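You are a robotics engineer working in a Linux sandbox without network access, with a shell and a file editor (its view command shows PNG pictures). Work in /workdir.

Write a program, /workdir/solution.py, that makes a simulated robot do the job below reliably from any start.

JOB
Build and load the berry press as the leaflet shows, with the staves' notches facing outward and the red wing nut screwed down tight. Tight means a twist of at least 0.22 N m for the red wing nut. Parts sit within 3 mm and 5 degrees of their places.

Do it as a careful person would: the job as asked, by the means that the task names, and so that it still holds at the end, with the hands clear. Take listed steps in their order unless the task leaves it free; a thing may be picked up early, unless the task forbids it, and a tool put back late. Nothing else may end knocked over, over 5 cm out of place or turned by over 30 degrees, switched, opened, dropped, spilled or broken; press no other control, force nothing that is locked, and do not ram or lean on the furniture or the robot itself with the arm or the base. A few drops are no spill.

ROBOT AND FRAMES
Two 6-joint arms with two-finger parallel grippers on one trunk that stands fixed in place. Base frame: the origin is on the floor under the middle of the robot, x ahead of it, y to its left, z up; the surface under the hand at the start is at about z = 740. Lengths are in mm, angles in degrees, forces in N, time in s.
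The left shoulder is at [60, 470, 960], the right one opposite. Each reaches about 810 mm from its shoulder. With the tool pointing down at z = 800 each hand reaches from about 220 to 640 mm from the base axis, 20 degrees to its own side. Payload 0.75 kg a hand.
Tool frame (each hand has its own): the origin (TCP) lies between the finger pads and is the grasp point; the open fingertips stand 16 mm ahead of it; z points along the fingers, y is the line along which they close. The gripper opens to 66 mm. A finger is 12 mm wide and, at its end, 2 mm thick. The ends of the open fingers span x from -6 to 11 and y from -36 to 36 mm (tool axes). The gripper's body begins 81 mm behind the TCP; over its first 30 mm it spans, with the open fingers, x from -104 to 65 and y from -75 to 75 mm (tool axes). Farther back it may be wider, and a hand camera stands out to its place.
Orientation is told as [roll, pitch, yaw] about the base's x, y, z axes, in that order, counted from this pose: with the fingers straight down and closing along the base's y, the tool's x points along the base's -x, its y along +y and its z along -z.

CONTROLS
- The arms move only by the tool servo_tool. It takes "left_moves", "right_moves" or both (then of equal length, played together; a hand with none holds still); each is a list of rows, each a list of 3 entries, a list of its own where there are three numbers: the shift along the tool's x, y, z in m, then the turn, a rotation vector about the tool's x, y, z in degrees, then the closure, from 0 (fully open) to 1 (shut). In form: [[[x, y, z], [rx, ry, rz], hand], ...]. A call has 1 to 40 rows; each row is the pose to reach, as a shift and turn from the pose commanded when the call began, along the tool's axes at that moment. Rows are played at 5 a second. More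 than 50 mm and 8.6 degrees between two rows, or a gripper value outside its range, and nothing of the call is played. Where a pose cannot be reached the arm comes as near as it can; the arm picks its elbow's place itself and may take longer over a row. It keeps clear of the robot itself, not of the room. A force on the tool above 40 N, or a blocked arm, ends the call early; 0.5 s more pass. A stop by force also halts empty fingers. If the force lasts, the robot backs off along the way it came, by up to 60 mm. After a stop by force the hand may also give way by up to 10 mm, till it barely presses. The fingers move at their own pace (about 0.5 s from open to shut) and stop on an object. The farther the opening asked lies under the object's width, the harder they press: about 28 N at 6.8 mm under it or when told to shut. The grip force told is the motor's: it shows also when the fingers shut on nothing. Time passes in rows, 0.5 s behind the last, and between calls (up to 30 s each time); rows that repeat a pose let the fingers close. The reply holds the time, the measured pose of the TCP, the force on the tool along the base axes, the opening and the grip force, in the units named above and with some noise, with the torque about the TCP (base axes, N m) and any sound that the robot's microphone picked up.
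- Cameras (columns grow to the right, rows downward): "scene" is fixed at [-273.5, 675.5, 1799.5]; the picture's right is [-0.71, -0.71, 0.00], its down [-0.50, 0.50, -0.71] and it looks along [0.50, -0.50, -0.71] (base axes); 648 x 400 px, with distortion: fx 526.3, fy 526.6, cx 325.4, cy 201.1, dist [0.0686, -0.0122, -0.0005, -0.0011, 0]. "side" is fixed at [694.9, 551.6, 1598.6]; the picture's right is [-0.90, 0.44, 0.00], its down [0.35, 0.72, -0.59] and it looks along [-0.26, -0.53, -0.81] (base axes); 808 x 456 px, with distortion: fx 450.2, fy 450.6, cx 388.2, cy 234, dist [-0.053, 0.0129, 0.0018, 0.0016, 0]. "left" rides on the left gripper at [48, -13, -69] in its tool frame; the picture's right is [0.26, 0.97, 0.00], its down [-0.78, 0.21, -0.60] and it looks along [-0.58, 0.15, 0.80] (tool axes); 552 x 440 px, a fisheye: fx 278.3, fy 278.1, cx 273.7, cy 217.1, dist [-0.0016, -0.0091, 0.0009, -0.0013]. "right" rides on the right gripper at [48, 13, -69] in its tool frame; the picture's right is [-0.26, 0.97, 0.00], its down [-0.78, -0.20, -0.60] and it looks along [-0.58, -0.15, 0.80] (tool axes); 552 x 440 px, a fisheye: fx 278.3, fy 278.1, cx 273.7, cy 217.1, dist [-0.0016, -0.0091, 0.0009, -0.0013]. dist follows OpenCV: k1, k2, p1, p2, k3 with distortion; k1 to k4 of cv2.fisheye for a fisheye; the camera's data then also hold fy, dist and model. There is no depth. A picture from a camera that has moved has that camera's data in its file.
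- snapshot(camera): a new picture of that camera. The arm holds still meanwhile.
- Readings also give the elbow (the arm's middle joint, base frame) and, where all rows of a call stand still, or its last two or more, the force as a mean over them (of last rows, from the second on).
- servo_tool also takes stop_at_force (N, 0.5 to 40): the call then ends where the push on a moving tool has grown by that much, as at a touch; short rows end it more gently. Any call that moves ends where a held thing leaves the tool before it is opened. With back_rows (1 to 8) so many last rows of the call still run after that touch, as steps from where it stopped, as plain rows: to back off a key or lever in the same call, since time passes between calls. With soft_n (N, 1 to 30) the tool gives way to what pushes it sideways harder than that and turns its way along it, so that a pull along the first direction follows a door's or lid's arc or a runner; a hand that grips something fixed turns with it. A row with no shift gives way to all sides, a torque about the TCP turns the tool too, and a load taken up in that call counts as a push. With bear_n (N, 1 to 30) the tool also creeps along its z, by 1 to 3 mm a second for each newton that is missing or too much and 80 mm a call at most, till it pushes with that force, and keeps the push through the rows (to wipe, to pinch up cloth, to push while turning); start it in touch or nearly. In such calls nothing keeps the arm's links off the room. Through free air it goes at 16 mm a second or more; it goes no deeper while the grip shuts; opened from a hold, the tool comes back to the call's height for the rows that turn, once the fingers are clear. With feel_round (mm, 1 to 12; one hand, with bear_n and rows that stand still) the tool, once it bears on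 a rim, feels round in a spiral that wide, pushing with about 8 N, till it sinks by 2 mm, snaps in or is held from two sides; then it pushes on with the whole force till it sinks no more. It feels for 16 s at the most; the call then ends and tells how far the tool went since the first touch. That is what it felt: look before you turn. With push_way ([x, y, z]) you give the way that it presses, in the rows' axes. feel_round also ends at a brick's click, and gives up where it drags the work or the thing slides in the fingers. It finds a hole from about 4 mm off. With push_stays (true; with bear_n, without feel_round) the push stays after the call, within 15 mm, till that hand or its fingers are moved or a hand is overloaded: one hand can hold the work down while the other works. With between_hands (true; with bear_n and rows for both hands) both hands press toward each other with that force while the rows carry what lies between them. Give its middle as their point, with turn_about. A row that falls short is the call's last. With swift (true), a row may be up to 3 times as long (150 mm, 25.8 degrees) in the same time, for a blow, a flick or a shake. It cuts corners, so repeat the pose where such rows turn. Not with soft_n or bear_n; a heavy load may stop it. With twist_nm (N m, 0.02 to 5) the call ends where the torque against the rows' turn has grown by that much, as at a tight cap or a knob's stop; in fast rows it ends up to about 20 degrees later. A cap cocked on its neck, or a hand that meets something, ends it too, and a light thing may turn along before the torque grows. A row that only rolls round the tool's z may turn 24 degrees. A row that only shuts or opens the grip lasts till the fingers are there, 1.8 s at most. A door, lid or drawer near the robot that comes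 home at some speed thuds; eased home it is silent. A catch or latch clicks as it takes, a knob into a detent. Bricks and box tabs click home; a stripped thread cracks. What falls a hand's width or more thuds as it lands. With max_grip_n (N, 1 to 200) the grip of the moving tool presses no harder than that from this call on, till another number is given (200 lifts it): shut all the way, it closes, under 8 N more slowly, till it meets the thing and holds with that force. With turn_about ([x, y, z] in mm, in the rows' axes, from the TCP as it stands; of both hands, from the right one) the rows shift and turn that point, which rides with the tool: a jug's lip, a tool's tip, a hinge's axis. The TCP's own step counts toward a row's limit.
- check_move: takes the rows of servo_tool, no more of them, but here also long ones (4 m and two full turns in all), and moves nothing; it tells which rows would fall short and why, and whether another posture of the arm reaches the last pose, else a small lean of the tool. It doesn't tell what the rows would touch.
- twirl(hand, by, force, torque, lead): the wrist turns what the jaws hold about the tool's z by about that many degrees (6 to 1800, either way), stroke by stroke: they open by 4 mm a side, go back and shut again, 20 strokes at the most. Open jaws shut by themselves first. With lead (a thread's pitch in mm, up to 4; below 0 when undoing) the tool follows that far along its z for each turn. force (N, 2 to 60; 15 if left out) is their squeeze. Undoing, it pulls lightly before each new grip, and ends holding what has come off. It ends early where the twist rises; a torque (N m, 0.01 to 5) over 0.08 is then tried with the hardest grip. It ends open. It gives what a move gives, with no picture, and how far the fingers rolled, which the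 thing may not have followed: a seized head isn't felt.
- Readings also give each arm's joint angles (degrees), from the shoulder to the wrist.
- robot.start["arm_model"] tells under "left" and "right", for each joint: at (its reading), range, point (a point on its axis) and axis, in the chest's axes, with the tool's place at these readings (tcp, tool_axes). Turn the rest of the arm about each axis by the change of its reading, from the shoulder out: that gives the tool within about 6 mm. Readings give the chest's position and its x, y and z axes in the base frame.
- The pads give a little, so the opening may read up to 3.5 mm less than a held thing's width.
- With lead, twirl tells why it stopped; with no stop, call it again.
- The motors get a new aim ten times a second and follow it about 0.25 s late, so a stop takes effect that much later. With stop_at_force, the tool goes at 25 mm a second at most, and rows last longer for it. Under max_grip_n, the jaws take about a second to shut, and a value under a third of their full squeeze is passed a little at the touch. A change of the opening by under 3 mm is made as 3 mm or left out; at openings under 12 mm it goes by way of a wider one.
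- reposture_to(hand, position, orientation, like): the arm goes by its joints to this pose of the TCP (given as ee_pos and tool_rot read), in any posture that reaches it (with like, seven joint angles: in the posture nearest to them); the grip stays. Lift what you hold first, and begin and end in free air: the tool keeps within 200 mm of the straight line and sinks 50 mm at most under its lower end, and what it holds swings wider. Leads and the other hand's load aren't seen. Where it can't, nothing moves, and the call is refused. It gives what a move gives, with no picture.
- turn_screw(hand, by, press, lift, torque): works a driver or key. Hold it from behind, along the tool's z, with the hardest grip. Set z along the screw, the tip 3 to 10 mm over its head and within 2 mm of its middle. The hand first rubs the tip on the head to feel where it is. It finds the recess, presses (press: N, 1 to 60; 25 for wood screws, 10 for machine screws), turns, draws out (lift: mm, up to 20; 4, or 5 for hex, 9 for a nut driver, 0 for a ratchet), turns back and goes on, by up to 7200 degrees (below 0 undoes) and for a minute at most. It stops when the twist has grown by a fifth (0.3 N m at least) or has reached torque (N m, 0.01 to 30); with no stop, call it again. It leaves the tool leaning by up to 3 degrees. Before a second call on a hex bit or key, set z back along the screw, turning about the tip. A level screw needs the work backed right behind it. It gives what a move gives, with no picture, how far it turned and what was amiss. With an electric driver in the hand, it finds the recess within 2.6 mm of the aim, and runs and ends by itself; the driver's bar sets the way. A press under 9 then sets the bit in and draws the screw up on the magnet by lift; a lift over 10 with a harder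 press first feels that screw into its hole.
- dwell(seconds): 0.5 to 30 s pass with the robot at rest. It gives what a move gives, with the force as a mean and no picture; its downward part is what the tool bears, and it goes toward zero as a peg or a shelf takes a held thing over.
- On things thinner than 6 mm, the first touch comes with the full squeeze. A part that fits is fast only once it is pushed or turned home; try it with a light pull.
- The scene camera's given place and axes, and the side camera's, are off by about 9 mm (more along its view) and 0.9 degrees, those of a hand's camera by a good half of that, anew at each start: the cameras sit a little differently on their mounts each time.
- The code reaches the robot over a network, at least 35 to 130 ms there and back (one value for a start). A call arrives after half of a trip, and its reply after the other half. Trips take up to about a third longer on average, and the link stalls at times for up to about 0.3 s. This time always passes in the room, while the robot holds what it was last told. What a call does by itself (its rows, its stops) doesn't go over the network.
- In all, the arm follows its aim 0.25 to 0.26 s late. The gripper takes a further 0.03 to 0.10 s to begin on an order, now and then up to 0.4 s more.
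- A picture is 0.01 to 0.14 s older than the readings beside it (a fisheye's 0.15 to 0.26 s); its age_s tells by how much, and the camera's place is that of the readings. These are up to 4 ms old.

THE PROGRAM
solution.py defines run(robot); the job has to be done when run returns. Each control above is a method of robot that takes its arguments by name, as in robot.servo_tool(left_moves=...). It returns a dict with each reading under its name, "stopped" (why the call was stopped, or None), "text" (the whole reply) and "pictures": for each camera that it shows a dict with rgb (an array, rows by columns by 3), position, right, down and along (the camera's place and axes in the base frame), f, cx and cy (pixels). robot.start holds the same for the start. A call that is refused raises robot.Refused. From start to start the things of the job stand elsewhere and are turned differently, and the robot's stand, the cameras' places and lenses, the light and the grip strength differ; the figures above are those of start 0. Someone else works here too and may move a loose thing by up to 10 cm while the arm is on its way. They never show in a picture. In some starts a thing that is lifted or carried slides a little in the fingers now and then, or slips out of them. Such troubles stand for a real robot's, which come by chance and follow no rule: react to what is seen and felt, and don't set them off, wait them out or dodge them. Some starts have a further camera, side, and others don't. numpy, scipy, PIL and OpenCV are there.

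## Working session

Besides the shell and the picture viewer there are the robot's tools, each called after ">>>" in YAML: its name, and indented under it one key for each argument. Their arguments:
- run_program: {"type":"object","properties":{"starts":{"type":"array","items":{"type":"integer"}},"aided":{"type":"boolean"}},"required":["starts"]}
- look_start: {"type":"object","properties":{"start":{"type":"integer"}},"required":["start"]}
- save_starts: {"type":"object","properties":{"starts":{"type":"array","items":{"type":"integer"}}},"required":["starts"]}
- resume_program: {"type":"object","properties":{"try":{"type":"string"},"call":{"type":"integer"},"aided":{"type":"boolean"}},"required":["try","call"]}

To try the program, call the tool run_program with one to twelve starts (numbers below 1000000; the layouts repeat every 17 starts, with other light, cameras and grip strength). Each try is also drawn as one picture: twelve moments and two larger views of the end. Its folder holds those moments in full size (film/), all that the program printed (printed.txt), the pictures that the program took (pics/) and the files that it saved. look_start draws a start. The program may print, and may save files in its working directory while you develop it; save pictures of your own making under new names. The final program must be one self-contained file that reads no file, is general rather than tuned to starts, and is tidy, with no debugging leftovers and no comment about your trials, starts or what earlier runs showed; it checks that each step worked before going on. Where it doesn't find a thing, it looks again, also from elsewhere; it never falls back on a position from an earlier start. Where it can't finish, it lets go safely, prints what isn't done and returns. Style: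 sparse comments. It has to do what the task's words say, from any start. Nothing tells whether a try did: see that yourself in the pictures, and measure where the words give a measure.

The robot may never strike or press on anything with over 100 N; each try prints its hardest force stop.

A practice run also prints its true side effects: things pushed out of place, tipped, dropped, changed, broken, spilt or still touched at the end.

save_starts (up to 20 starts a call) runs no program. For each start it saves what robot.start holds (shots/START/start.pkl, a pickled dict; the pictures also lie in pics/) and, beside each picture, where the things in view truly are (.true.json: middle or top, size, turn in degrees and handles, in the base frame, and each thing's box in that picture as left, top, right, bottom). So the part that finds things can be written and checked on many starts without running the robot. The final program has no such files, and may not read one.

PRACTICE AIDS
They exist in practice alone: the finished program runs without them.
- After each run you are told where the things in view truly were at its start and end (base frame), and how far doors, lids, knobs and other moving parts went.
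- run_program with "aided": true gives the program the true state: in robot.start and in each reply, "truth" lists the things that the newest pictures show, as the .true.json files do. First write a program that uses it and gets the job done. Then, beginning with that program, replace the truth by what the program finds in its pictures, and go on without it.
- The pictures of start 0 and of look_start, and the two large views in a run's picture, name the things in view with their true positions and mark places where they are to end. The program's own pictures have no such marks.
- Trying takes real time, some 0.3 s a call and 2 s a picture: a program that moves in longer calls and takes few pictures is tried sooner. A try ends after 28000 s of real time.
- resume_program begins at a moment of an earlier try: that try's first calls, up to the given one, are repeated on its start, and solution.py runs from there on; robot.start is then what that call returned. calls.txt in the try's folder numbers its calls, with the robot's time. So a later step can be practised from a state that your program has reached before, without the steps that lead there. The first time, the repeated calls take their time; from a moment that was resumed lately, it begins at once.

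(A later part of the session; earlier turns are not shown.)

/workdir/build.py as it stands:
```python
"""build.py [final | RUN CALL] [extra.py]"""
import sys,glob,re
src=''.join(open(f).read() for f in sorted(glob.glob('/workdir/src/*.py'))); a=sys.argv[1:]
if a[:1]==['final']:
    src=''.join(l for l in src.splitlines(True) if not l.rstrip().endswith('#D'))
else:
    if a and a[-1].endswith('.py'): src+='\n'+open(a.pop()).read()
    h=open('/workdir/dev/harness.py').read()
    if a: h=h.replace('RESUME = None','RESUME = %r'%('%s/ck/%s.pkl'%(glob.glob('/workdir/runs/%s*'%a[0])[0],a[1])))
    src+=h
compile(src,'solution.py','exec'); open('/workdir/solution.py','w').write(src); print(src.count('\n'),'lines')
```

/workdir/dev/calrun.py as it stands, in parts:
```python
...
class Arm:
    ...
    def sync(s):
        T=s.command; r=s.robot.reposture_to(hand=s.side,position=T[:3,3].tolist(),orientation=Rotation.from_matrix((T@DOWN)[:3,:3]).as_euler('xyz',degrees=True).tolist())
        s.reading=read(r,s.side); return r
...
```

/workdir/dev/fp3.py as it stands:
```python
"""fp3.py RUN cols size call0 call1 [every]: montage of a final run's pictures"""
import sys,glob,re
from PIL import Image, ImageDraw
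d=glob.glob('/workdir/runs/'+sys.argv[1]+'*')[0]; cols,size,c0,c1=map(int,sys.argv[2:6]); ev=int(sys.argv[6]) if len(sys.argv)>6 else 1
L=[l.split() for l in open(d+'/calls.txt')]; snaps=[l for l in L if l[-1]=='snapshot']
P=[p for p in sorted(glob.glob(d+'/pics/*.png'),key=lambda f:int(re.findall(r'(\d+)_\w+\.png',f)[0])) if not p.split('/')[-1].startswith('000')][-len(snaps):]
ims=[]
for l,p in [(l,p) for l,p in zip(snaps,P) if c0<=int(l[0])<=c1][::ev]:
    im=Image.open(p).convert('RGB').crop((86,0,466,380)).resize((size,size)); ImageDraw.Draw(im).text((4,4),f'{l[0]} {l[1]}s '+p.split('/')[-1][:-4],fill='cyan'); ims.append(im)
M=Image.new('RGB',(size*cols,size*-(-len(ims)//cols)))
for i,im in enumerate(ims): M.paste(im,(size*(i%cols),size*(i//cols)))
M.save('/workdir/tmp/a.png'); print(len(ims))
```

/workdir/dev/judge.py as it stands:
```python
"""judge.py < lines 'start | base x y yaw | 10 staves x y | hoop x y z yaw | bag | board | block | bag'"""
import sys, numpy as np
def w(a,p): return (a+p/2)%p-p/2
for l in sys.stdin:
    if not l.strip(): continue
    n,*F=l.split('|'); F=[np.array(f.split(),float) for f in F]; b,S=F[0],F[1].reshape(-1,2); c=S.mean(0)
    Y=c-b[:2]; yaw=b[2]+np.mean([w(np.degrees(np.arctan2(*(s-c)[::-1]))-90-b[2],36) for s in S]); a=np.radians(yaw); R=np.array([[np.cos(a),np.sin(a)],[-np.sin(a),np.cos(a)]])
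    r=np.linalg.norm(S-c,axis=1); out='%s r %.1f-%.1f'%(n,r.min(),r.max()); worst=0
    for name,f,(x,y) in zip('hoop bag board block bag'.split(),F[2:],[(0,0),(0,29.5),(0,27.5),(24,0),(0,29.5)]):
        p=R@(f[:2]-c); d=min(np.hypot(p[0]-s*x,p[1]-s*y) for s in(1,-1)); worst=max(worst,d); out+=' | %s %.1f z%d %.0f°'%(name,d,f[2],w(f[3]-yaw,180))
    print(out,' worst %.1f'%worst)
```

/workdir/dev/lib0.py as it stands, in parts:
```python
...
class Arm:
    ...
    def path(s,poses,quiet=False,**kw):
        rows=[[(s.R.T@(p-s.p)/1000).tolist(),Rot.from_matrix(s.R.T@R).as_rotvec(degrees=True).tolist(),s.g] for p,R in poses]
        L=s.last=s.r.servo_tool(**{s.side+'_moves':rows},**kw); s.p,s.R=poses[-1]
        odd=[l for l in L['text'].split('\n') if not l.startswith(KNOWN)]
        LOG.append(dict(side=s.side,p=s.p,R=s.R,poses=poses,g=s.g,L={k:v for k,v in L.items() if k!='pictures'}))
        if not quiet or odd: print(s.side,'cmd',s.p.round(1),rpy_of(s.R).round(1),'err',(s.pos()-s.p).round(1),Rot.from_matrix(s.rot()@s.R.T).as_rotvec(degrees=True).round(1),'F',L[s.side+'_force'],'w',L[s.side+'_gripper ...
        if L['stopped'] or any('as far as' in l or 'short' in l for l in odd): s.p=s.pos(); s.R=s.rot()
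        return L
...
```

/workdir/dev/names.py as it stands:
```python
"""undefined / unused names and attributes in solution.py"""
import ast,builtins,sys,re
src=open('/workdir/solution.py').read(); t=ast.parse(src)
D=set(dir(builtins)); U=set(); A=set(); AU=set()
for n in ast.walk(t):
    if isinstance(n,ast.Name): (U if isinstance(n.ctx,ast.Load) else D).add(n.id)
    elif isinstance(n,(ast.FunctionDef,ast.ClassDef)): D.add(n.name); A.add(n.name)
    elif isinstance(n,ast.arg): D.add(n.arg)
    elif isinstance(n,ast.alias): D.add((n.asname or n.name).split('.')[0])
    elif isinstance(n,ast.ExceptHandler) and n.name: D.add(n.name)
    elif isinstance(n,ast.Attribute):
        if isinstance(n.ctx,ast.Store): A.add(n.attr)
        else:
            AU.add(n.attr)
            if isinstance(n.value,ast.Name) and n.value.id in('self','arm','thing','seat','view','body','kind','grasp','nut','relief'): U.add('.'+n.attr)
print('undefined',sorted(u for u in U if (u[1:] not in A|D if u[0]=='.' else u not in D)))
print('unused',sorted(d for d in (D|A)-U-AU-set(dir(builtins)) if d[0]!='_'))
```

```bash
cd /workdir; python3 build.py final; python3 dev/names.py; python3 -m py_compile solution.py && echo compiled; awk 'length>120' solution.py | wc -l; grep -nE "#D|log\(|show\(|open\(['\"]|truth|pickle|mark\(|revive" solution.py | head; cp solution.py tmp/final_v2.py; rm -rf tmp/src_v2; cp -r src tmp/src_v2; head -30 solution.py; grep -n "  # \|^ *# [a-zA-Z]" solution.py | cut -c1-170
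```

```text
2580 lines
undefined []
unused ['run']
compiled
0
540:        r, g, b = np.moveaxis(np.log(rgb + 10) - np.float32(white), 2, 0)
1147:            samples.append(np.log(pic['rgb'][v, u] + 10.0))
"""Builds and loads the berry press: pulp bags, staves, hoop, half boards, blocks, plate and wing nut.

The parts are found by fitting their shapes to the hand cameras' pictures. Each is looked at before it is
taken, over its seat and after it is let go. Lengths are in mm, angles in degrees; poses are 4 x 4 matrices.
"""
from collections import Counter, namedtuple
from contextlib import contextmanager
from copy import copy
from functools import cached_property, lru_cache, partial
from itertools import islice, permutations, product
from operator import itemgetter

import numpy as np
import cv2
from scipy.ndimage import maximum_filter1d
from scipy.optimize import least_squares
from scipy.spatial import ConvexHull, cKDTree
from scipy.spatial.transform import Rotation

TABLE = 740.0
EX, EY, EZ = np.eye(3)
first = itemgetter(0)


# ---------------------------------------------------------------- geometry

def unit(v):
    v = np.asarray(v, float)
    return v / (np.linalg.norm(v, axis=-1, keepdims=True) + 1e-12)

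108:PLATFORM = np.array([160.0, 838.0])  # its front face and its top
508:# Tones are logarithms, counted from the table's colour.
541:        self.glare = (above(rgb[..., :2], 249, 4) @ [0.45, 0.4]) * (1 - above(rgb[..., 2], 247, 5))  # overexposed wood
883:        strips = view.on_level(pixels, TABLE)[:, 0] // 12  # along the table's grain
1219:TIPPING = {  # turns from which a part falls onto its foot
1224:LYING = {  # turns at which it stays lying
1233:# A part is taken at `start` and set down at `goal`; at `relay`, a pose and a grasp, the other hand takes it over.
1432:SWEEPS = (  # outlooks: angle inward and distance from the shoulder, and the hand's tilt
1439:DANGLE = 25.0  # how much lower a part may hang that has slid in the fingers
1498:        self.busy, arm.synced = None, False  # a stop of the other arm resets this one's command too
2027:NUDGE = 3.0  # the lift with which a seated part is set right
2028:RECOIL = 1.3  # a hoop that droops from one lug comes back toward the hand as it settles
2029:SLACK = {BAG: 6, HOOP: 4}  # the fingers may open no wider between these and the staves
2179:        arm.held.jammed = seat.kind is HOOP  # the inner finger tips staves inward; easing the hoop by a lug frees them
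2356:OVERSHOOT = {BAG: 0.4, BLOCK: 0.5}  # the hand's camera under-reads an error along its own line of sight
```

>>> run_program:
  starts: [254,255,256,257,258,259,260,261,262,263]

```text
start 254: the program ran to its end; ended at 1548 s after 914 calls; force stops 1, the hardest at 40 N; side effects: none; picture: runs/045_start254/film.png
truly, at the start (base frame, mm): press base middle [341.0, -31.0, 848.0], turned -89.0 degrees; oak stave middle [484.0, 341.0, 795.0], turned -122.0 degrees; oak stave middle [461.0, 304.0, 795.0], turned -122.0 degrees; oak stave middle [437.0, 266.0, 795.0], turned -122.0 degrees; oak stave middle [414.0, 229.0, 795.0], turned -122.0 degrees; oak stave middle [391.0, 191.0, 795.0], turned -122.0 degrees; oak stave middle [535.0, 310.0, 795.0], turned -122.0 degrees; oak stave middle [512.0, 272.0, 795.0], turned -122.0 degrees; oak stave middle [489.0, 235.0, 795.0], turned -122.0 degrees; oak stave middle [466.0, 197.0, 795.0], turned -122.0 degrees; oak stave middle [442.0, 160.0, 795.0], turned -122.0 degrees; green hoop middle [247.0, 248.0, 748.0], turned -104.0 degrees; pulp bag middle [299.0, -260.0, 775.0], turned -93.0 degrees; half board middle [238.0, -477.0, 760.0], turned -73.0 degrees; press block middle [443.0, -427.0, 758.0], turned 111.0 degrees; pulp bag middle [229.0, -256.0, 775.0], turned 87.0 degrees
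truly, at the end (base frame, mm): press base middle [290.0, 42.0, 848.0], turned -88.0 degrees; oak stave middle [320.0, -17.0, 837.0], turned 20.0 degrees; oak stave middle [349.0, 80.0, 837.0], turned 128.0 degrees; oak stave middle [277.0, 101.0, 837.0], turned -161.0 degrees; oak stave middle [249.0, 3.0, 837.0], turned -52.0 degrees; oak stave middle [351.0, 7.0, 837.0], turned 56.0 degrees; oak stave middle [362.0, 43.0, 837.0], turned 92.0 degrees; oak stave middle [317.0, 102.0, 837.0], turned 164.0 degrees; oak stave middle [247.0, 77.0, 837.0], turned -124.0 degrees; oak stave middle [236.0, 40.0, 837.0], turned -88.0 degrees; oak stave middle [282.0, -18.0, 837.0], turned -16.0 degrees; green hoop middle [298.0, 41.0, 875.0], turned 92.0 degrees; pulp bag middle [327.0, 43.0, 821.0], turned -89.0 degrees; half board middle [328.0, 43.0, 872.0], turned -89.0 degrees; press block middle [299.0, 18.0, 884.0], turned -87.0 degrees; pulp bag middle [268.0, 40.0, 821.0], turned 92.0 degrees
The press is built and screwed down.

start 255: the program ran to its end; ended at 1534 s after 905 calls; force stops 0; side effects: none; picture: runs/045_start255/film.png
truly, at the start (base frame, mm): press base middle [372.0, 18.0, 848.0], turned -84.0 degrees; oak stave middle [458.0, 373.0, 795.0], turned -63.0 degrees; oak stave middle [479.0, 334.0, 795.0], turned -63.0 degrees; oak stave middle [499.0, 295.0, 795.0], turned -63.0 degrees; oak stave middle [519.0, 255.0, 795.0], turned -63.0 degrees; oak stave middle [539.0, 216.0, 795.0], turned -63.0 degrees; oak stave middle [512.0, 400.0, 795.0], turned -63.0 degrees; oak stave middle [532.0, 361.0, 795.0], turned -63.0 degrees; oak stave middle [552.0, 322.0, 795.0], turned -63.0 degrees; oak stave middle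 [572.0, 283.0, 795.0], turned -63.0 degrees; oak stave middle [592.0, 244.0, 795.0], turned -63.0 degrees; green hoop middle [291.0, 272.0, 748.0], turned -82.0 degrees; pulp bag middle [336.0, -188.0, 775.0], turned -89.0 degrees; half board middle [301.0, -461.0, 760.0], turned -73.0 degrees; press block middle [383.0, -319.0, 758.0], turned 79.0 degrees; pulp bag middle [266.0, -189.0, 775.0], turned 91.0 degrees
truly, at the end (base frame, mm): press base middle [312.0, 62.0, 848.0], turned -89.0 degrees; oak stave middle [341.0, 2.0, 837.0], turned 18.0 degrees; oak stave middle [257.0, 60.0, 837.0], turned -89.0 degrees; oak stave middle [270.0, 24.0, 837.0], turned -53.0 degrees; oak stave middle [302.0, 2.0, 837.0], turned -17.0 degrees; oak stave middle [372.0, 25.0, 837.0], turned 55.0 degrees; oak stave middle [383.0, 63.0, 837.0], turned 91.0 degrees; oak stave middle [370.0, 99.0, 837.0], turned 127.0 degrees; oak stave middle [339.0, 122.0, 837.0], turned 163.0 degrees; oak stave middle [269.0, 98.0, 837.0], turned -124.0 degrees; oak stave middle [300.0, 122.0, 837.0], turned -161.0 degrees; green hoop middle [320.0, 61.0, 875.0], turned -89.0 degrees; pulp bag middle [290.0, 61.0, 821.0], turned 91.0 degrees; half board middle [292.0, 61.0, 872.0], turned 91.0 degrees; press block middle [321.0, 37.0, 884.0], turned -89.0 degrees; pulp bag middle [350.0, 63.0, 821.0], turned -89.0 degrees
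The press is built and screwed down.

start 256: the program ran to its end; ended at 1693 s after 1058 calls; force stops 0; side effects: none; picture: runs/045_start256/film.png
truly, at the start (base frame, mm): press base middle [545.0, 54.0, 848.0], turned -100.0 degrees; oak stave middle [613.0, 442.0, 795.0], turned -110.0 degrees; oak stave middle [598.0, 400.0, 795.0], turned -110.0 degrees; oak stave middle [583.0, 359.0, 795.0], turned -110.0 degrees; oak stave middle [569.0, 317.0, 795.0], turned -110.0 degrees; oak stave middle [554.0, 276.0, 795.0], turned -110.0 degrees; oak stave middle [669.0, 421.0, 795.0], turned -110.0 degrees; oak stave middle [655.0, 380.0, 795.0], turned -110.0 degrees; oak stave middle [640.0, 339.0, 795.0], turned -110.0 degrees; oak stave middle [625.0, 297.0, 795.0], turned -110.0 degrees; oak stave middle [610.0, 256.0, 795.0], turned -110.0 degrees; green hoop middle [414.0, 346.0, 748.0], turned 104.0 degrees; pulp bag middle [446.0, -154.0, 775.0], turned -82.0 degrees; half board middle [366.0, -307.0, 760.0], turned -89.0 degrees; press block middle [603.0, -326.0, 758.0], turned 108.0 degrees; pulp bag middle [377.0, -164.0, 775.0], turned 98.0 degrees
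truly, at the end (base frame, mm): press base middle [398.0, 134.0, 848.0], turned -100.0 degrees; oak stave middle [363.0, 178.0, 837.0], turned -136.0 degrees; oak stave middle [344.0, 144.0, 837.0], turned -99.0 degrees; oak stave middle [436.0, 188.0, 837.0], turned 152.0 degrees; oak stave middle [397.0, 195.0, 837.0], turned -172.0 degrees; oak stave middle [350.0, 105.0, 837.0], turned -64.0 degrees; oak stave middle [376.0, 77.0, 837.0], turned -28.0 degrees; oak stave middle [463.0, 160.0, 837.0], turned 116.0 degrees; oak stave middle [414.0, 70.0, 837.0], turned 8.0 degrees; oak stave middle [468.0, 121.0, 837.0], turned 79.0 degrees; oak stave middle [450.0, 87.0, 837.0], turned 43.0 degrees; green hoop middle [407.0, 133.0, 875.0], turned 80.0 degrees; pulp bag middle [377.0, 136.0, 821.0], turned 80.0 degrees; half board middle [433.0, 128.0, 872.0], turned -100.0 degrees; press block middle [410.0, 158.0, 884.0], turned -100.0 degrees; pulp bag middle [435.0, 127.0, 821.0], turned -100.0 degrees
The press is built and screwed down.

start 257: the program ran to its end; ended at 1537 s after 952 calls; force stops 0; side effects: none; picture: runs/045_start257/film.png
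truly, at the start (base frame, mm): press base middle [453.0, 164.0, 848.0], turned -84.0 degrees; oak stave middle [494.0, 549.0, 795.0], turned -91.0 degrees; oak stave middle [493.0, 505.0, 795.0], turned -91.0 degrees; oak stave middle [492.0, 461.0, 795.0], turned -91.0 degrees; oak stave middle [491.0, 417.0, 795.0], turned -91.0 degrees; oak stave middle [490.0, 373.0, 795.0], turned -91.0 degrees; oak stave middle [554.0, 548.0, 795.0], turned -91.0 degrees; oak stave middle [553.0, 504.0, 795.0], turned -91.0 degrees; oak stave middle [552.0, 460.0, 795.0], turned -91.0 degrees; oak stave middle [551.0, 416.0, 795.0], turned -91.0 degrees; oak stave middle [550.0, 372.0, 795.0], turned -91.0 degrees; green hoop middle [336.0, 445.0, 748.0], turned -89.0 degrees; pulp bag middle [336.0, -64.0, 775.0], turned -104.0 degrees; half board middle [371.0, -217.0, 760.0], turned -83.0 degrees; press block middle [484.0, 3.0, 758.0], turned 132.0 degrees; pulp bag middle [268.0, -47.0, 775.0], turned 76.0 degrees
truly, at the end (base frame, mm): press base middle [438.0, 174.0, 848.0], turned -83.0 degrees; oak stave middle [473.0, 118.0, 837.0], turned 25.0 degrees; oak stave middle [493.0, 218.0, 837.0], turned 132.0 degrees; oak stave middle [420.0, 233.0, 837.0], turned -155.0 degrees; oak stave middle [401.0, 132.0, 837.0], turned -47.0 degrees; oak stave middle [502.0, 144.0, 837.0], turned 61.0 degrees; oak stave middle [509.0, 182.0, 837.0], turned 97.0 degrees; oak stave middle [459.0, 237.0, 837.0], turned 168.0 degrees; oak stave middle [392.0, 205.0, 837.0], turned -119.0 degrees; oak stave middle [385.0, 167.0, 837.0], turned -83.0 degrees; oak stave middle [435.0, 114.0, 837.0], turned -11.0 degrees; green hoop middle [448.0, 175.0, 875.0], turned -83.0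 degrees; pulp bag middle [476.0, 179.0, 821.0], turned -83.0 degrees; half board middle [474.0, 179.0, 872.0], turned -82.0 degrees; press block middle [450.0, 150.0, 884.0], turned 97.0 degrees; pulp bag middle [418.0, 173.0, 821.0], turned 97.0 degrees
The press is built and screwed down.

start 258: the program ran to its end; ended at 1446 s after 837 calls; force stops 0; side effects: none; picture: runs/045_start258/film.png
truly, at the start (base frame, mm): press base middle [378.0, -57.0, 848.0], turned -89.0 degrees; oak stave middle [531.0, 282.0, 795.0], turned -90.0 degrees; oak stave middle [531.0, 238.0, 795.0], turned -90.0 degrees; oak stave middle [531.0, 194.0, 795.0], turned -90.0 degrees; oak stave middle [531.0, 150.0, 795.0], turned -90.0 degrees; oak stave middle [531.0, 106.0, 795.0], turned -90.0 degrees; oak stave middle [591.0, 282.0, 795.0], turned -90.0 degrees; oak stave middle [591.0, 238.0, 795.0], turned -90.0 degrees; oak stave middle [591.0, 194.0, 795.0], turned -90.0 degrees; oak stave middle [591.0, 150.0, 795.0], turned -90.0 degrees; oak stave middle [591.0, 106.0, 795.0], turned -90.0 degrees; green hoop middle [372.0, 237.0, 748.0], turned -99.0 degrees; pulp bag middle [423.0, -265.0, 775.0], turned -85.0 degrees; half board middle [264.0, -538.0, 760.0], turned 87.0 degrees; press block middle [590.0, -11.0, 758.0], turned 23.0 degrees; pulp bag middle [353.0, -271.0, 775.0], turned 95.0 degrees
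truly, at the end (base frame, mm): press base middle [308.0, 36.0, 848.0], turned -88.0 degrees; oak stave middle [337.0, -23.0, 837.0], turned 20.0 degrees; oak stave middle [368.0, 1.0, 837.0], turned 57.0 degrees; oak stave middle [299.0, -24.0, 837.0], turned -16.0 degrees; oak stave middle [266.0, -2.0, 837.0], turned -52.0 degrees; oak stave middle [253.0, 35.0, 837.0], turned -87.0 degrees; oak stave middle [379.0, 38.0, 837.0], turned 92.0 degrees; oak stave middle [366.0, 75.0, 837.0], turned 127.0 degrees; oak stave middle [334.0, 97.0, 837.0], turned 164.0 degrees; oak stave middle [263.0, 72.0, 837.0], turned -124.0 degrees; oak stave middle [295.0, 96.0, 837.0], turned -160.0 degrees; green hoop middle [315.0, 36.0, 875.0], turned -88.0 degrees; pulp bag middle [286.0, 34.0, 821.0], turned 92.0 degrees; half board middle [288.0, 35.0, 872.0], turned 91.0 degrees; press block middle [316.0, 62.0, 884.0], turned 91.0 degrees; pulp bag middle [345.0, 37.0, 821.0], turned -88.0 degrees
The press is built and screwed down.

start 259: the program ran to its end; ended at 1579 s after 983 calls; force stops 0; side effects: none; picture: runs/045_start259/film.png
truly, at the start (base frame, mm): press base middle [475.0, 123.0, 848.0], turned -82.0 degrees; oak stave middle [488.0, 487.0, 795.0], turned -75.0 degrees; oak stave middle [499.0, 445.0, 795.0], turned -75.0 degrees; oak stave middle [511.0, 402.0, 795.0], turned -75.0 degrees; oak stave middle [522.0, 360.0, 795.0], turned -75.0 degrees; oak stave middle [533.0, 317.0, 795.0], turned -75.0 degrees; oak stave middle [546.0, 503.0, 795.0], turned -75.0 degrees; oak stave middle [557.0, 460.0, 795.0], turned -75.0 degrees; oak stave middle [568.0, 418.0, 795.0], turned -75.0 degrees; oak stave middle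 [580.0, 375.0, 795.0], turned -75.0 degrees; oak stave middle [591.0, 333.0, 795.0], turned -75.0 degrees; green hoop middle [347.0, 362.0, 748.0], turned -93.0 degrees; pulp bag middle [401.0, -84.0, 775.0], turned -80.0 degrees; half board middle [383.0, -263.0, 760.0], turned 153.0 degrees; press block middle [551.0, -87.0, 758.0], turned 150.0 degrees; pulp bag middle [332.0, -97.0, 775.0], turned 100.0 degrees
truly, at the end (base frame, mm): press base middle [430.0, 155.0, 848.0], turned -82.0 degrees; oak stave middle [484.0, 200.0, 837.0], turned 134.0 degrees; oak stave middle [411.0, 213.0, 837.0], turned -155.0 degrees; oak stave middle [377.0, 148.0, 837.0], turned -82.0 degrees; oak stave middle [428.0, 95.0, 837.0], turned -10.0 degrees; oak stave middle [494.0, 127.0, 837.0], turned 62.0 degrees; oak stave middle [501.0, 165.0, 837.0], turned 97.0 degrees; oak stave middle [450.0, 218.0, 837.0], turned 170.0 degrees; oak stave middle [383.0, 186.0, 837.0], turned -118.0 degrees; oak stave middle [394.0, 113.0, 837.0], turned -46.0 degrees; oak stave middle [466.0, 100.0, 837.0], turned 26.0 degrees; green hoop middle [438.0, 155.0, 875.0], turned -82.0 degrees; pulp bag middle [467.0, 161.0, 821.0], turned -82.0 degrees; half board middle [467.0, 159.0, 872.0], turned -82.0 degrees; press block middle [442.0, 131.0, 884.0], turned 97.0 degrees; pulp bag middle [409.0, 153.0, 821.0], turned 98.0 degrees
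The press is built and screwed down.

start 260: the program ran to its end; ended at 1344 s after 723 calls; force stops 0; side effects: none; picture: runs/045_start260/film.png
truly, at the start (base frame, mm): press base middle [369.0, 162.0, 848.0], turned -94.0 degrees; oak stave middle [454.0, 512.0, 795.0], turned -86.0 degrees; oak stave middle [457.0, 468.0, 795.0], turned -86.0 degrees; oak stave middle [460.0, 424.0, 795.0], turned -86.0 degrees; oak stave middle [463.0, 380.0, 795.0], turned -86.0 degrees; oak stave middle [467.0, 336.0, 795.0], turned -86.0 degrees; oak stave middle [514.0, 516.0, 795.0], turned -86.0 degrees; oak stave middle [517.0, 472.0, 795.0], turned -86.0 degrees; oak stave middle [520.0, 429.0, 795.0], turned -86.0 degrees; oak stave middle [523.0, 385.0, 795.0], turned -86.0 degrees; oak stave middle [527.0, 341.0, 795.0], turned -86.0 degrees; green hoop middle [336.0, 388.0, 748.0], turned 88.0 degrees; pulp bag middle [349.0, -34.0, 775.0], turned -85.0 degrees; half board middle [244.0, -195.0, 760.0], turned -78.0 degrees; press block middle [508.0, -83.0, 758.0], turned 112.0 degrees; pulp bag middle [279.0, -39.0, 775.0], turned 95.0 degrees
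truly, at the end (base frame, mm): press base middle [369.0, 162.0, 848.0], turned -94.0 degrees; oak stave middle [454.0, 512.0, 795.0], turned -86.0 degrees; oak stave middle [457.0, 468.0, 795.0], turned -86.0 degrees; oak stave middle [460.0, 424.0, 795.0], turned -86.0 degrees; oak stave middle [463.0, 380.0, 795.0], turned -86.0 degrees; oak stave middle [467.0, 336.0, 795.0], turned -86.0 degrees; oak stave middle [514.0, 516.0, 795.0], turned -86.0 degrees; oak stave middle [517.0, 472.0, 795.0], turned -86.0 degrees; oak stave middle [520.0, 429.0, 795.0], turned -86.0 degrees; oak stave middle [523.0, 385.0, 795.0], turned -86.0 degrees; oak stave middle [527.0, 341.0, 795.0], turned -86.0 degrees; green hoop middle [336.0, 388.0, 748.0], turned 88.0 degrees; pulp bag middle [407.0, 160.0, 821.0], turned -94.0 degrees; half board middle [244.0, -195.0, 760.0], turned -78.0 degrees; press block middle [508.0, -83.0, 758.0], turned 112.0 degrees; pulp bag middle [347.0, 165.0, 821.0], turned 86.0 degrees
Stopped: the pulp bag would not go into its place
Not done: seating the pulp bag, seating the stave, seating the hoop, seating the half board, seating the block, seating the plate, seating the wing nut, tightening the wing nut

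start 261: the program ran to its end; ended at 1567 s after 952 calls; force stops 0; side effects: none; picture: runs/045_start261/film.png
truly, at the start (base frame, mm): press base middle [411.0, 52.0, 848.0], turned -108.0 degrees; oak stave middle [501.0, 445.0, 795.0], turned -94.0 degrees; oak stave middle [498.0, 401.0, 795.0], turned -94.0 degrees; oak stave middle [496.0, 358.0, 795.0], turned -94.0 degrees; oak stave middle [493.0, 314.0, 795.0], turned -94.0 degrees; oak stave middle [490.0, 270.0, 795.0], turned -94.0 degrees; oak stave middle [561.0, 442.0, 795.0], turned -94.0 degrees; oak stave middle [558.0, 398.0, 795.0], turned -94.0 degrees; oak stave middle [555.0, 354.0, 795.0], turned -94.0 degrees; oak stave middle [553.0, 310.0, 795.0], turned -94.0 degrees; oak stave middle [550.0, 266.0, 795.0], turned -94.0 degrees; green hoop middle [351.0, 320.0, 748.0], turned -107.0 degrees; pulp bag middle [337.0, -167.0, 775.0], turned -87.0 degrees; half board middle [494.0, -262.0, 760.0], turned -176.0 degrees; press block middle [496.0, -126.0, 758.0], turned -130.0 degrees; pulp bag middle [267.0, -171.0, 775.0], turned 93.0 degrees
truly, at the end (base frame, mm): press base middle [316.0, 48.0, 848.0], turned -110.0 degrees; oak stave middle [385.0, 62.0, 837.0], turned 106.0 degrees; oak stave middle [327.0, 108.0, 837.0], turned 177.0 degrees; oak stave middle [265.0, 67.0, 837.0], turned -110.0 degrees; oak stave middle [383.0, 24.0, 837.0], turned 70.0 degrees; oak stave middle [360.0, -7.0, 837.0], turned 34.0 degrees; oak stave middle [322.0, -18.0, 837.0], turned -2.0 degrees; oak stave middle [363.0, 95.0, 837.0], turned 142.0 degrees; oak stave middle [289.0, 97.0, 837.0], turned -147.0 degrees; oak stave middle [264.0, 28.0, 837.0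], turned -73.0 degrees; oak stave middle [285.0, -4.0, 837.0], turned -38.0 degrees; green hoop middle [324.0, 44.0, 875.0], turned -110.0 degrees; pulp bag middle [295.0, 55.0, 821.0], turned 69.0 degrees; half board middle [350.0, 36.0, 872.0], turned -111.0 degrees; press block middle [317.0, 23.0, 884.0], turned -110.0 degrees; pulp bag middle [350.0, 34.0, 821.0], turned -110.0 degrees
The press is built and screwed down.

start 262: the program ran to its end; ended at 1411 s after 841 calls; force stops 0; side effects: none; picture: runs/045_start262/film.png
truly, at the start (base frame, mm): press base middle [329.0, -51.0, 848.0], turned -78.0 degrees; oak stave middle [448.0, 342.0, 795.0], turned -92.0 degrees; oak stave middle [446.0, 298.0, 795.0], turned -92.0 degrees; oak stave middle [445.0, 254.0, 795.0], turned -92.0 degrees; oak stave middle [443.0, 210.0, 795.0], turned -92.0 degrees; oak stave middle [441.0, 166.0, 795.0], turned -92.0 degrees; oak stave middle [508.0, 339.0, 795.0], turned -92.0 degrees; oak stave middle [506.0, 295.0, 795.0], turned -92.0 degrees; oak stave middle [505.0, 251.0, 795.0], turned -92.0 degrees; oak stave middle [503.0, 207.0, 795.0], turned -92.0 degrees; oak stave middle [501.0, 163.0, 795.0], turned -92.0 degrees; green hoop middle [252.0, 192.0, 748.0], turned -77.0 degrees; pulp bag middle [294.0, -299.0, 775.0], turned -107.0 degrees; half board middle [421.0, -509.0, 760.0], turned -7.0 degrees; press block middle [531.0, -9.0, 758.0], turned 172.0 degrees; pulp bag middle [227.0, -279.0, 775.0], turned 73.0 degrees
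truly, at the end (base frame, mm): press base middle [292.0, 38.0, 848.0], turned -79.0 degrees; oak stave middle [343.0, 85.0, 837.0], turned 136.0 degrees; oak stave middle [270.0, 95.0, 837.0], turned -153.0 degrees; oak stave middle [238.0, 28.0, 837.0], turned -79.0 degrees; oak stave middle [292.0, -23.0, 837.0], turned -7.0 degrees; oak stave middle [330.0, -15.0, 837.0], turned 29.0 degrees; oak stave middle [362.0, 51.0, 837.0], turned 100.0 degrees; oak stave middle [309.0, 102.0, 837.0], turned 173.0 degrees; oak stave middle [243.0, 66.0, 837.0], turned -116.0 degrees; oak stave middle [256.0, -7.0, 837.0], turned -43.0 degrees; oak stave middle [357.0, 13.0, 837.0], turned 65.0 degrees; green hoop middle [300.0, 38.0, 875.0], turned -80.0 degrees; pulp bag middle [330.0, 45.0, 821.0], turned -80.0 degrees; half board middle [327.0, 45.0, 872.0], turned -79.0 degrees; press block middle [296.0, 63.0, 884.0], turned 100.0 degrees; pulp bag middle [269.0, 35.0, 821.0], turned 101.0 degrees
The press is built and screwed down.

start 263: the program ran to its end; ended at 1599 s after 973 calls; force stops 0; side effects: none; picture: runs/045_start263/film.png
truly, at the start (base frame, mm): press base middle [456.0, 134.0, 848.0], turned -88.0 degrees; oak stave middle [557.0, 459.0, 795.0], turned -95.0 degrees; oak stave middle [554.0, 415.0, 795.0], turned -95.0 degrees; oak stave middle [550.0, 371.0, 795.0], turned -95.0 degrees; oak stave middle [547.0, 327.0, 795.0], turned -95.0 degrees; oak stave middle [543.0, 284.0, 795.0], turned -95.0 degrees; oak stave middle [617.0, 454.0, 795.0], turned -95.0 degrees; oak stave middle [614.0, 410.0, 795.0], turned -95.0 degrees; oak stave middle [610.0, 366.0, 795.0], turned -95.0 degrees; oak stave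 middle [607.0, 323.0, 795.0], turned -95.0 degrees; oak stave middle [603.0, 279.0, 795.0], turned -95.0 degrees; green hoop middle [415.0, 388.0, 748.0], turned -87.0 degrees; pulp bag middle [421.0, -117.0, 775.0], turned -87.0 degrees; half board middle [359.0, -314.0, 760.0], turned -92.0 degrees; press block middle [594.0, -76.0, 758.0], turned 89.0 degrees; pulp bag middle [351.0, -121.0, 775.0], turned 93.0 degrees
truly, at the end (base frame, mm): press base middle [430.0, 154.0, 848.0], turned -87.0 degrees; oak stave middle [502.0, 157.0, 837.0], turned 92.0 degrees; oak stave middle [488.0, 193.0, 837.0], turned 129.0 degrees; oak stave middle [422.0, 94.0, 837.0], turned -15.0 degrees; oak stave middle [461.0, 95.0, 837.0], turned 20.0 degrees; oak stave middle [491.0, 120.0, 837.0], turned 57.0 degrees; oak stave middle [456.0, 215.0, 837.0], turned 165.0 degrees; oak stave middle [390.0, 114.0, 837.0], turned -51.0 degrees; oak stave middle [376.0, 151.0, 837.0], turned -87.0 degrees; oak stave middle [416.0, 214.0, 837.0], turned -159.0 degrees; oak stave middle [386.0, 189.0, 837.0], turned -123.0 degrees; green hoop middle [438.0, 155.0, 875.0], turned -88.0 degrees; pulp bag middle [468.0, 155.0, 821.0], turned -87.0 degrees; half board middle [411.0, 152.0, 872.0], turned 92.0 degrees; press block middle [440.0, 129.0, 884.0], turned -88.0 degrees; pulp bag middle [409.0, 154.0, 821.0], turned 93.0 degrees
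The press is built and screwed down.
```

```bash
cd /workdir; cat > tmp/j45.txt <<'E'
254|290 42 -88|320 -17 349 80 277 101 249 3 351 7 362 43 317 102 247 77 236 40 282 -18|298 41 875 92|327 43 821 -89|328 43 872 -89|299 18 884 -87|268 40 821 92
255|312 62 -89|341 2 257 60 270 24 302 2 372 25 383 63 370 99 339 122 269 98 300 122|320 61 875 -89|290 61 821 91|292 61 872 91|321 37 884 -89|350 63 821 -89
256|398 134 -100|363 178 344 144 436 188 397 195 350 105 376 77 463 160 414 70 468 121 450 87|407 133 875 80|377 136 821 80|433 128 872 -100|410 158 884 -100|435 127 821 -100
257|438 174 -83|473 118 493 218 420 233 401 132 502 144 509 182 459 237 392 205 385 167 435 114|448 175 875 -83|476 179 821 -83|474 179 872 -82|450 150 884 97|418 173 821 97
258|308 36 -88|337 -23 368 1 299 -24 266 -2 253 35 379 38 366 75 334 97 263 72 295 96|315 36 875 -88|286 34 821 92|288 35 872 91|316 62 884 91|345 37 821 -88
259|430 155 -82|484 200 411 213 377 148 428 95 494 127 501 165 450 218 383 186 394 113 466 100|438 155 875 -82|467 161 821 -82|467 159 872 -82|442 131 884 97|409 153 821 98
261|316 48 -110|385 62 327 108 265 67 383 24 360 -7 322 -18 363 95 289 97 264 28 285 -4|324 44 875 -110|295 55 821 69|350 36 872 -111|317 23 884 -110|350 34 821 -110
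262|292 38 -79|343 85 270 95 238 28 292 -23 330 -15 362 51 309 102 243 66 256 -7 357 13|300 38 875 -80|330 45 821 -80|327 45 872 -79|296 63 884 100|269 35 821 101
263|430 154 -87|502 157 488 193 422 94 461 95 491 120 456 215 390 114 376 151 416 214 386 189|438 155 875 -88|468 155 821 -87|411 152 872 92|440 129 884 -88|409 154 821 93
E
python3 dev/judge.py < tmp/j45.txt; ls runs/045_start260 runs/045_start260/pics | head -12; awk '{print $NF}' runs/045_start260/calls.txt | sed 's/servo_tool/./;s/snapshot/S/;s/reposture_to/R/' | tr -d '\n' | fold -w 100; echo; python3 dev/fp3.py 045_start260 8 170 43 330 2
```

```text
254 r 62.2-63.3 | hoop 1.3 z875 0° | bag 1.5 z821 -1° | board 1.6 z872 -1° | block 0.8 z884 1° | bag 1.8 z821 0°  worst 1.8
255 r 62.1-63.6 | hoop 0.8 z875 0° | bag 0.8 z821 0° | board 0.8 z872 0° | block 0.8 z884 0° | bag 0.8 z821 0°  worst 0.8
256 r 62.5-63.2 | hoop 1.0 z875 0° | bag 1.8 z821 0° | board 0.4 z872 0° | block 1.9 z884 0° | bag 0.3 z821 0°  worst 1.9
257 r 62.1-63.9 | hoop 1.1 z875 0° | bag 0.5 z821 0° | board 0.7 z872 1° | block 1.2 z884 0° | bag 1.6 z821 0°  worst 1.6
258 r 62.8-63.8 | hoop 1.1 z875 0° | bag 1.7 z821 0° | board 0.9 z872 -1° | block 1.7 z884 -1° | bag 0.6 z821 0°  worst 1.7
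259 r 62.4-63.1 | hoop 1.7 z875 0° | bag 1.1 z821 0° | board 1.6 z872 0° | block 1.7 z884 -1° | bag 0.8 z821 0°  worst 1.7
261 r 62.4-63.2 | hoop 1.2 z875 0° | bag 1.6 z821 -1° | board 0.3 z872 -1° | block 1.0 z884 0° | bag 2.3 z821 0°  worst 2.3
262 r 62.2-64.0 | hoop 1.5 z875 -1° | bag 1.0 z821 -1° | board 0.4 z872 0° | block 0.4 z884 -1° | bag 2.2 z821 0°  worst 2.2
263 r 62.4-64.0 | hoop 1.1 z875 -1° | bag 0.6 z821 0° | board 1.0 z872 -1° | block 1.2 z884 -1° | bag 1.2 z821 0°  worst 1.2
runs/045_start260:
calls.txt
film
film.png
pics
printed.txt
solution.py

runs/045_start260/pics:
000_left.json
000_left.png
000_right.json
R.R..S.S.S.S.S.S..S.S.S.S.S.S.R.S.S.R.S.S.R.S.......S.S..S.....S..S.S.S.S.S.R.S.....R....R.S.S.S.S.S
.S.S.S.R.S.S.S.S.R.S.S.S.S.S.S.S.S.S..S.S.S.S.S.R.S.S.S.S.S.R.S.S.S.S.S.S.R.S.......R....S.S.S.S.S.S
.S.S.S.........S..S.S.S.S.S.S.S.S.R.S.R.S.S.S.S.S.S.S.S.S...........R.S.S.S.S.S..R.S.S.S.S.S.S.S.S.R
.S.R.S.S.S.S.R.S.R.S.S.S.S.S.S.S.S.S.S.S..S..S.S.S.S.S.S.S.S.S.S.S.S.R.S.S.S.S..S..R.S.S.S.S.S.S.S.S
.R.S.R.S.S.S.S.S.S.S.S.S.S.S.S.S............S..S.S.S.S.S.S.S.S.S.S.S.S.R.S.S.S.S..S...............R.
..S.R.S.S.S.S.S.S.S.S.R.S.S.S.S.S.R.S.S.S.S.S.R.S.S.S.S.S.R.S.S.S.S.S..S......R....S.S.S.S.S.S.S.S.S
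........R....S.S.S.S.S.S.S.S.S.......SR.S..........S.......S.........S.S.S......S..S.S.S.S.S.S......
..S.S.....S..S.S.S.S.S.
51
```

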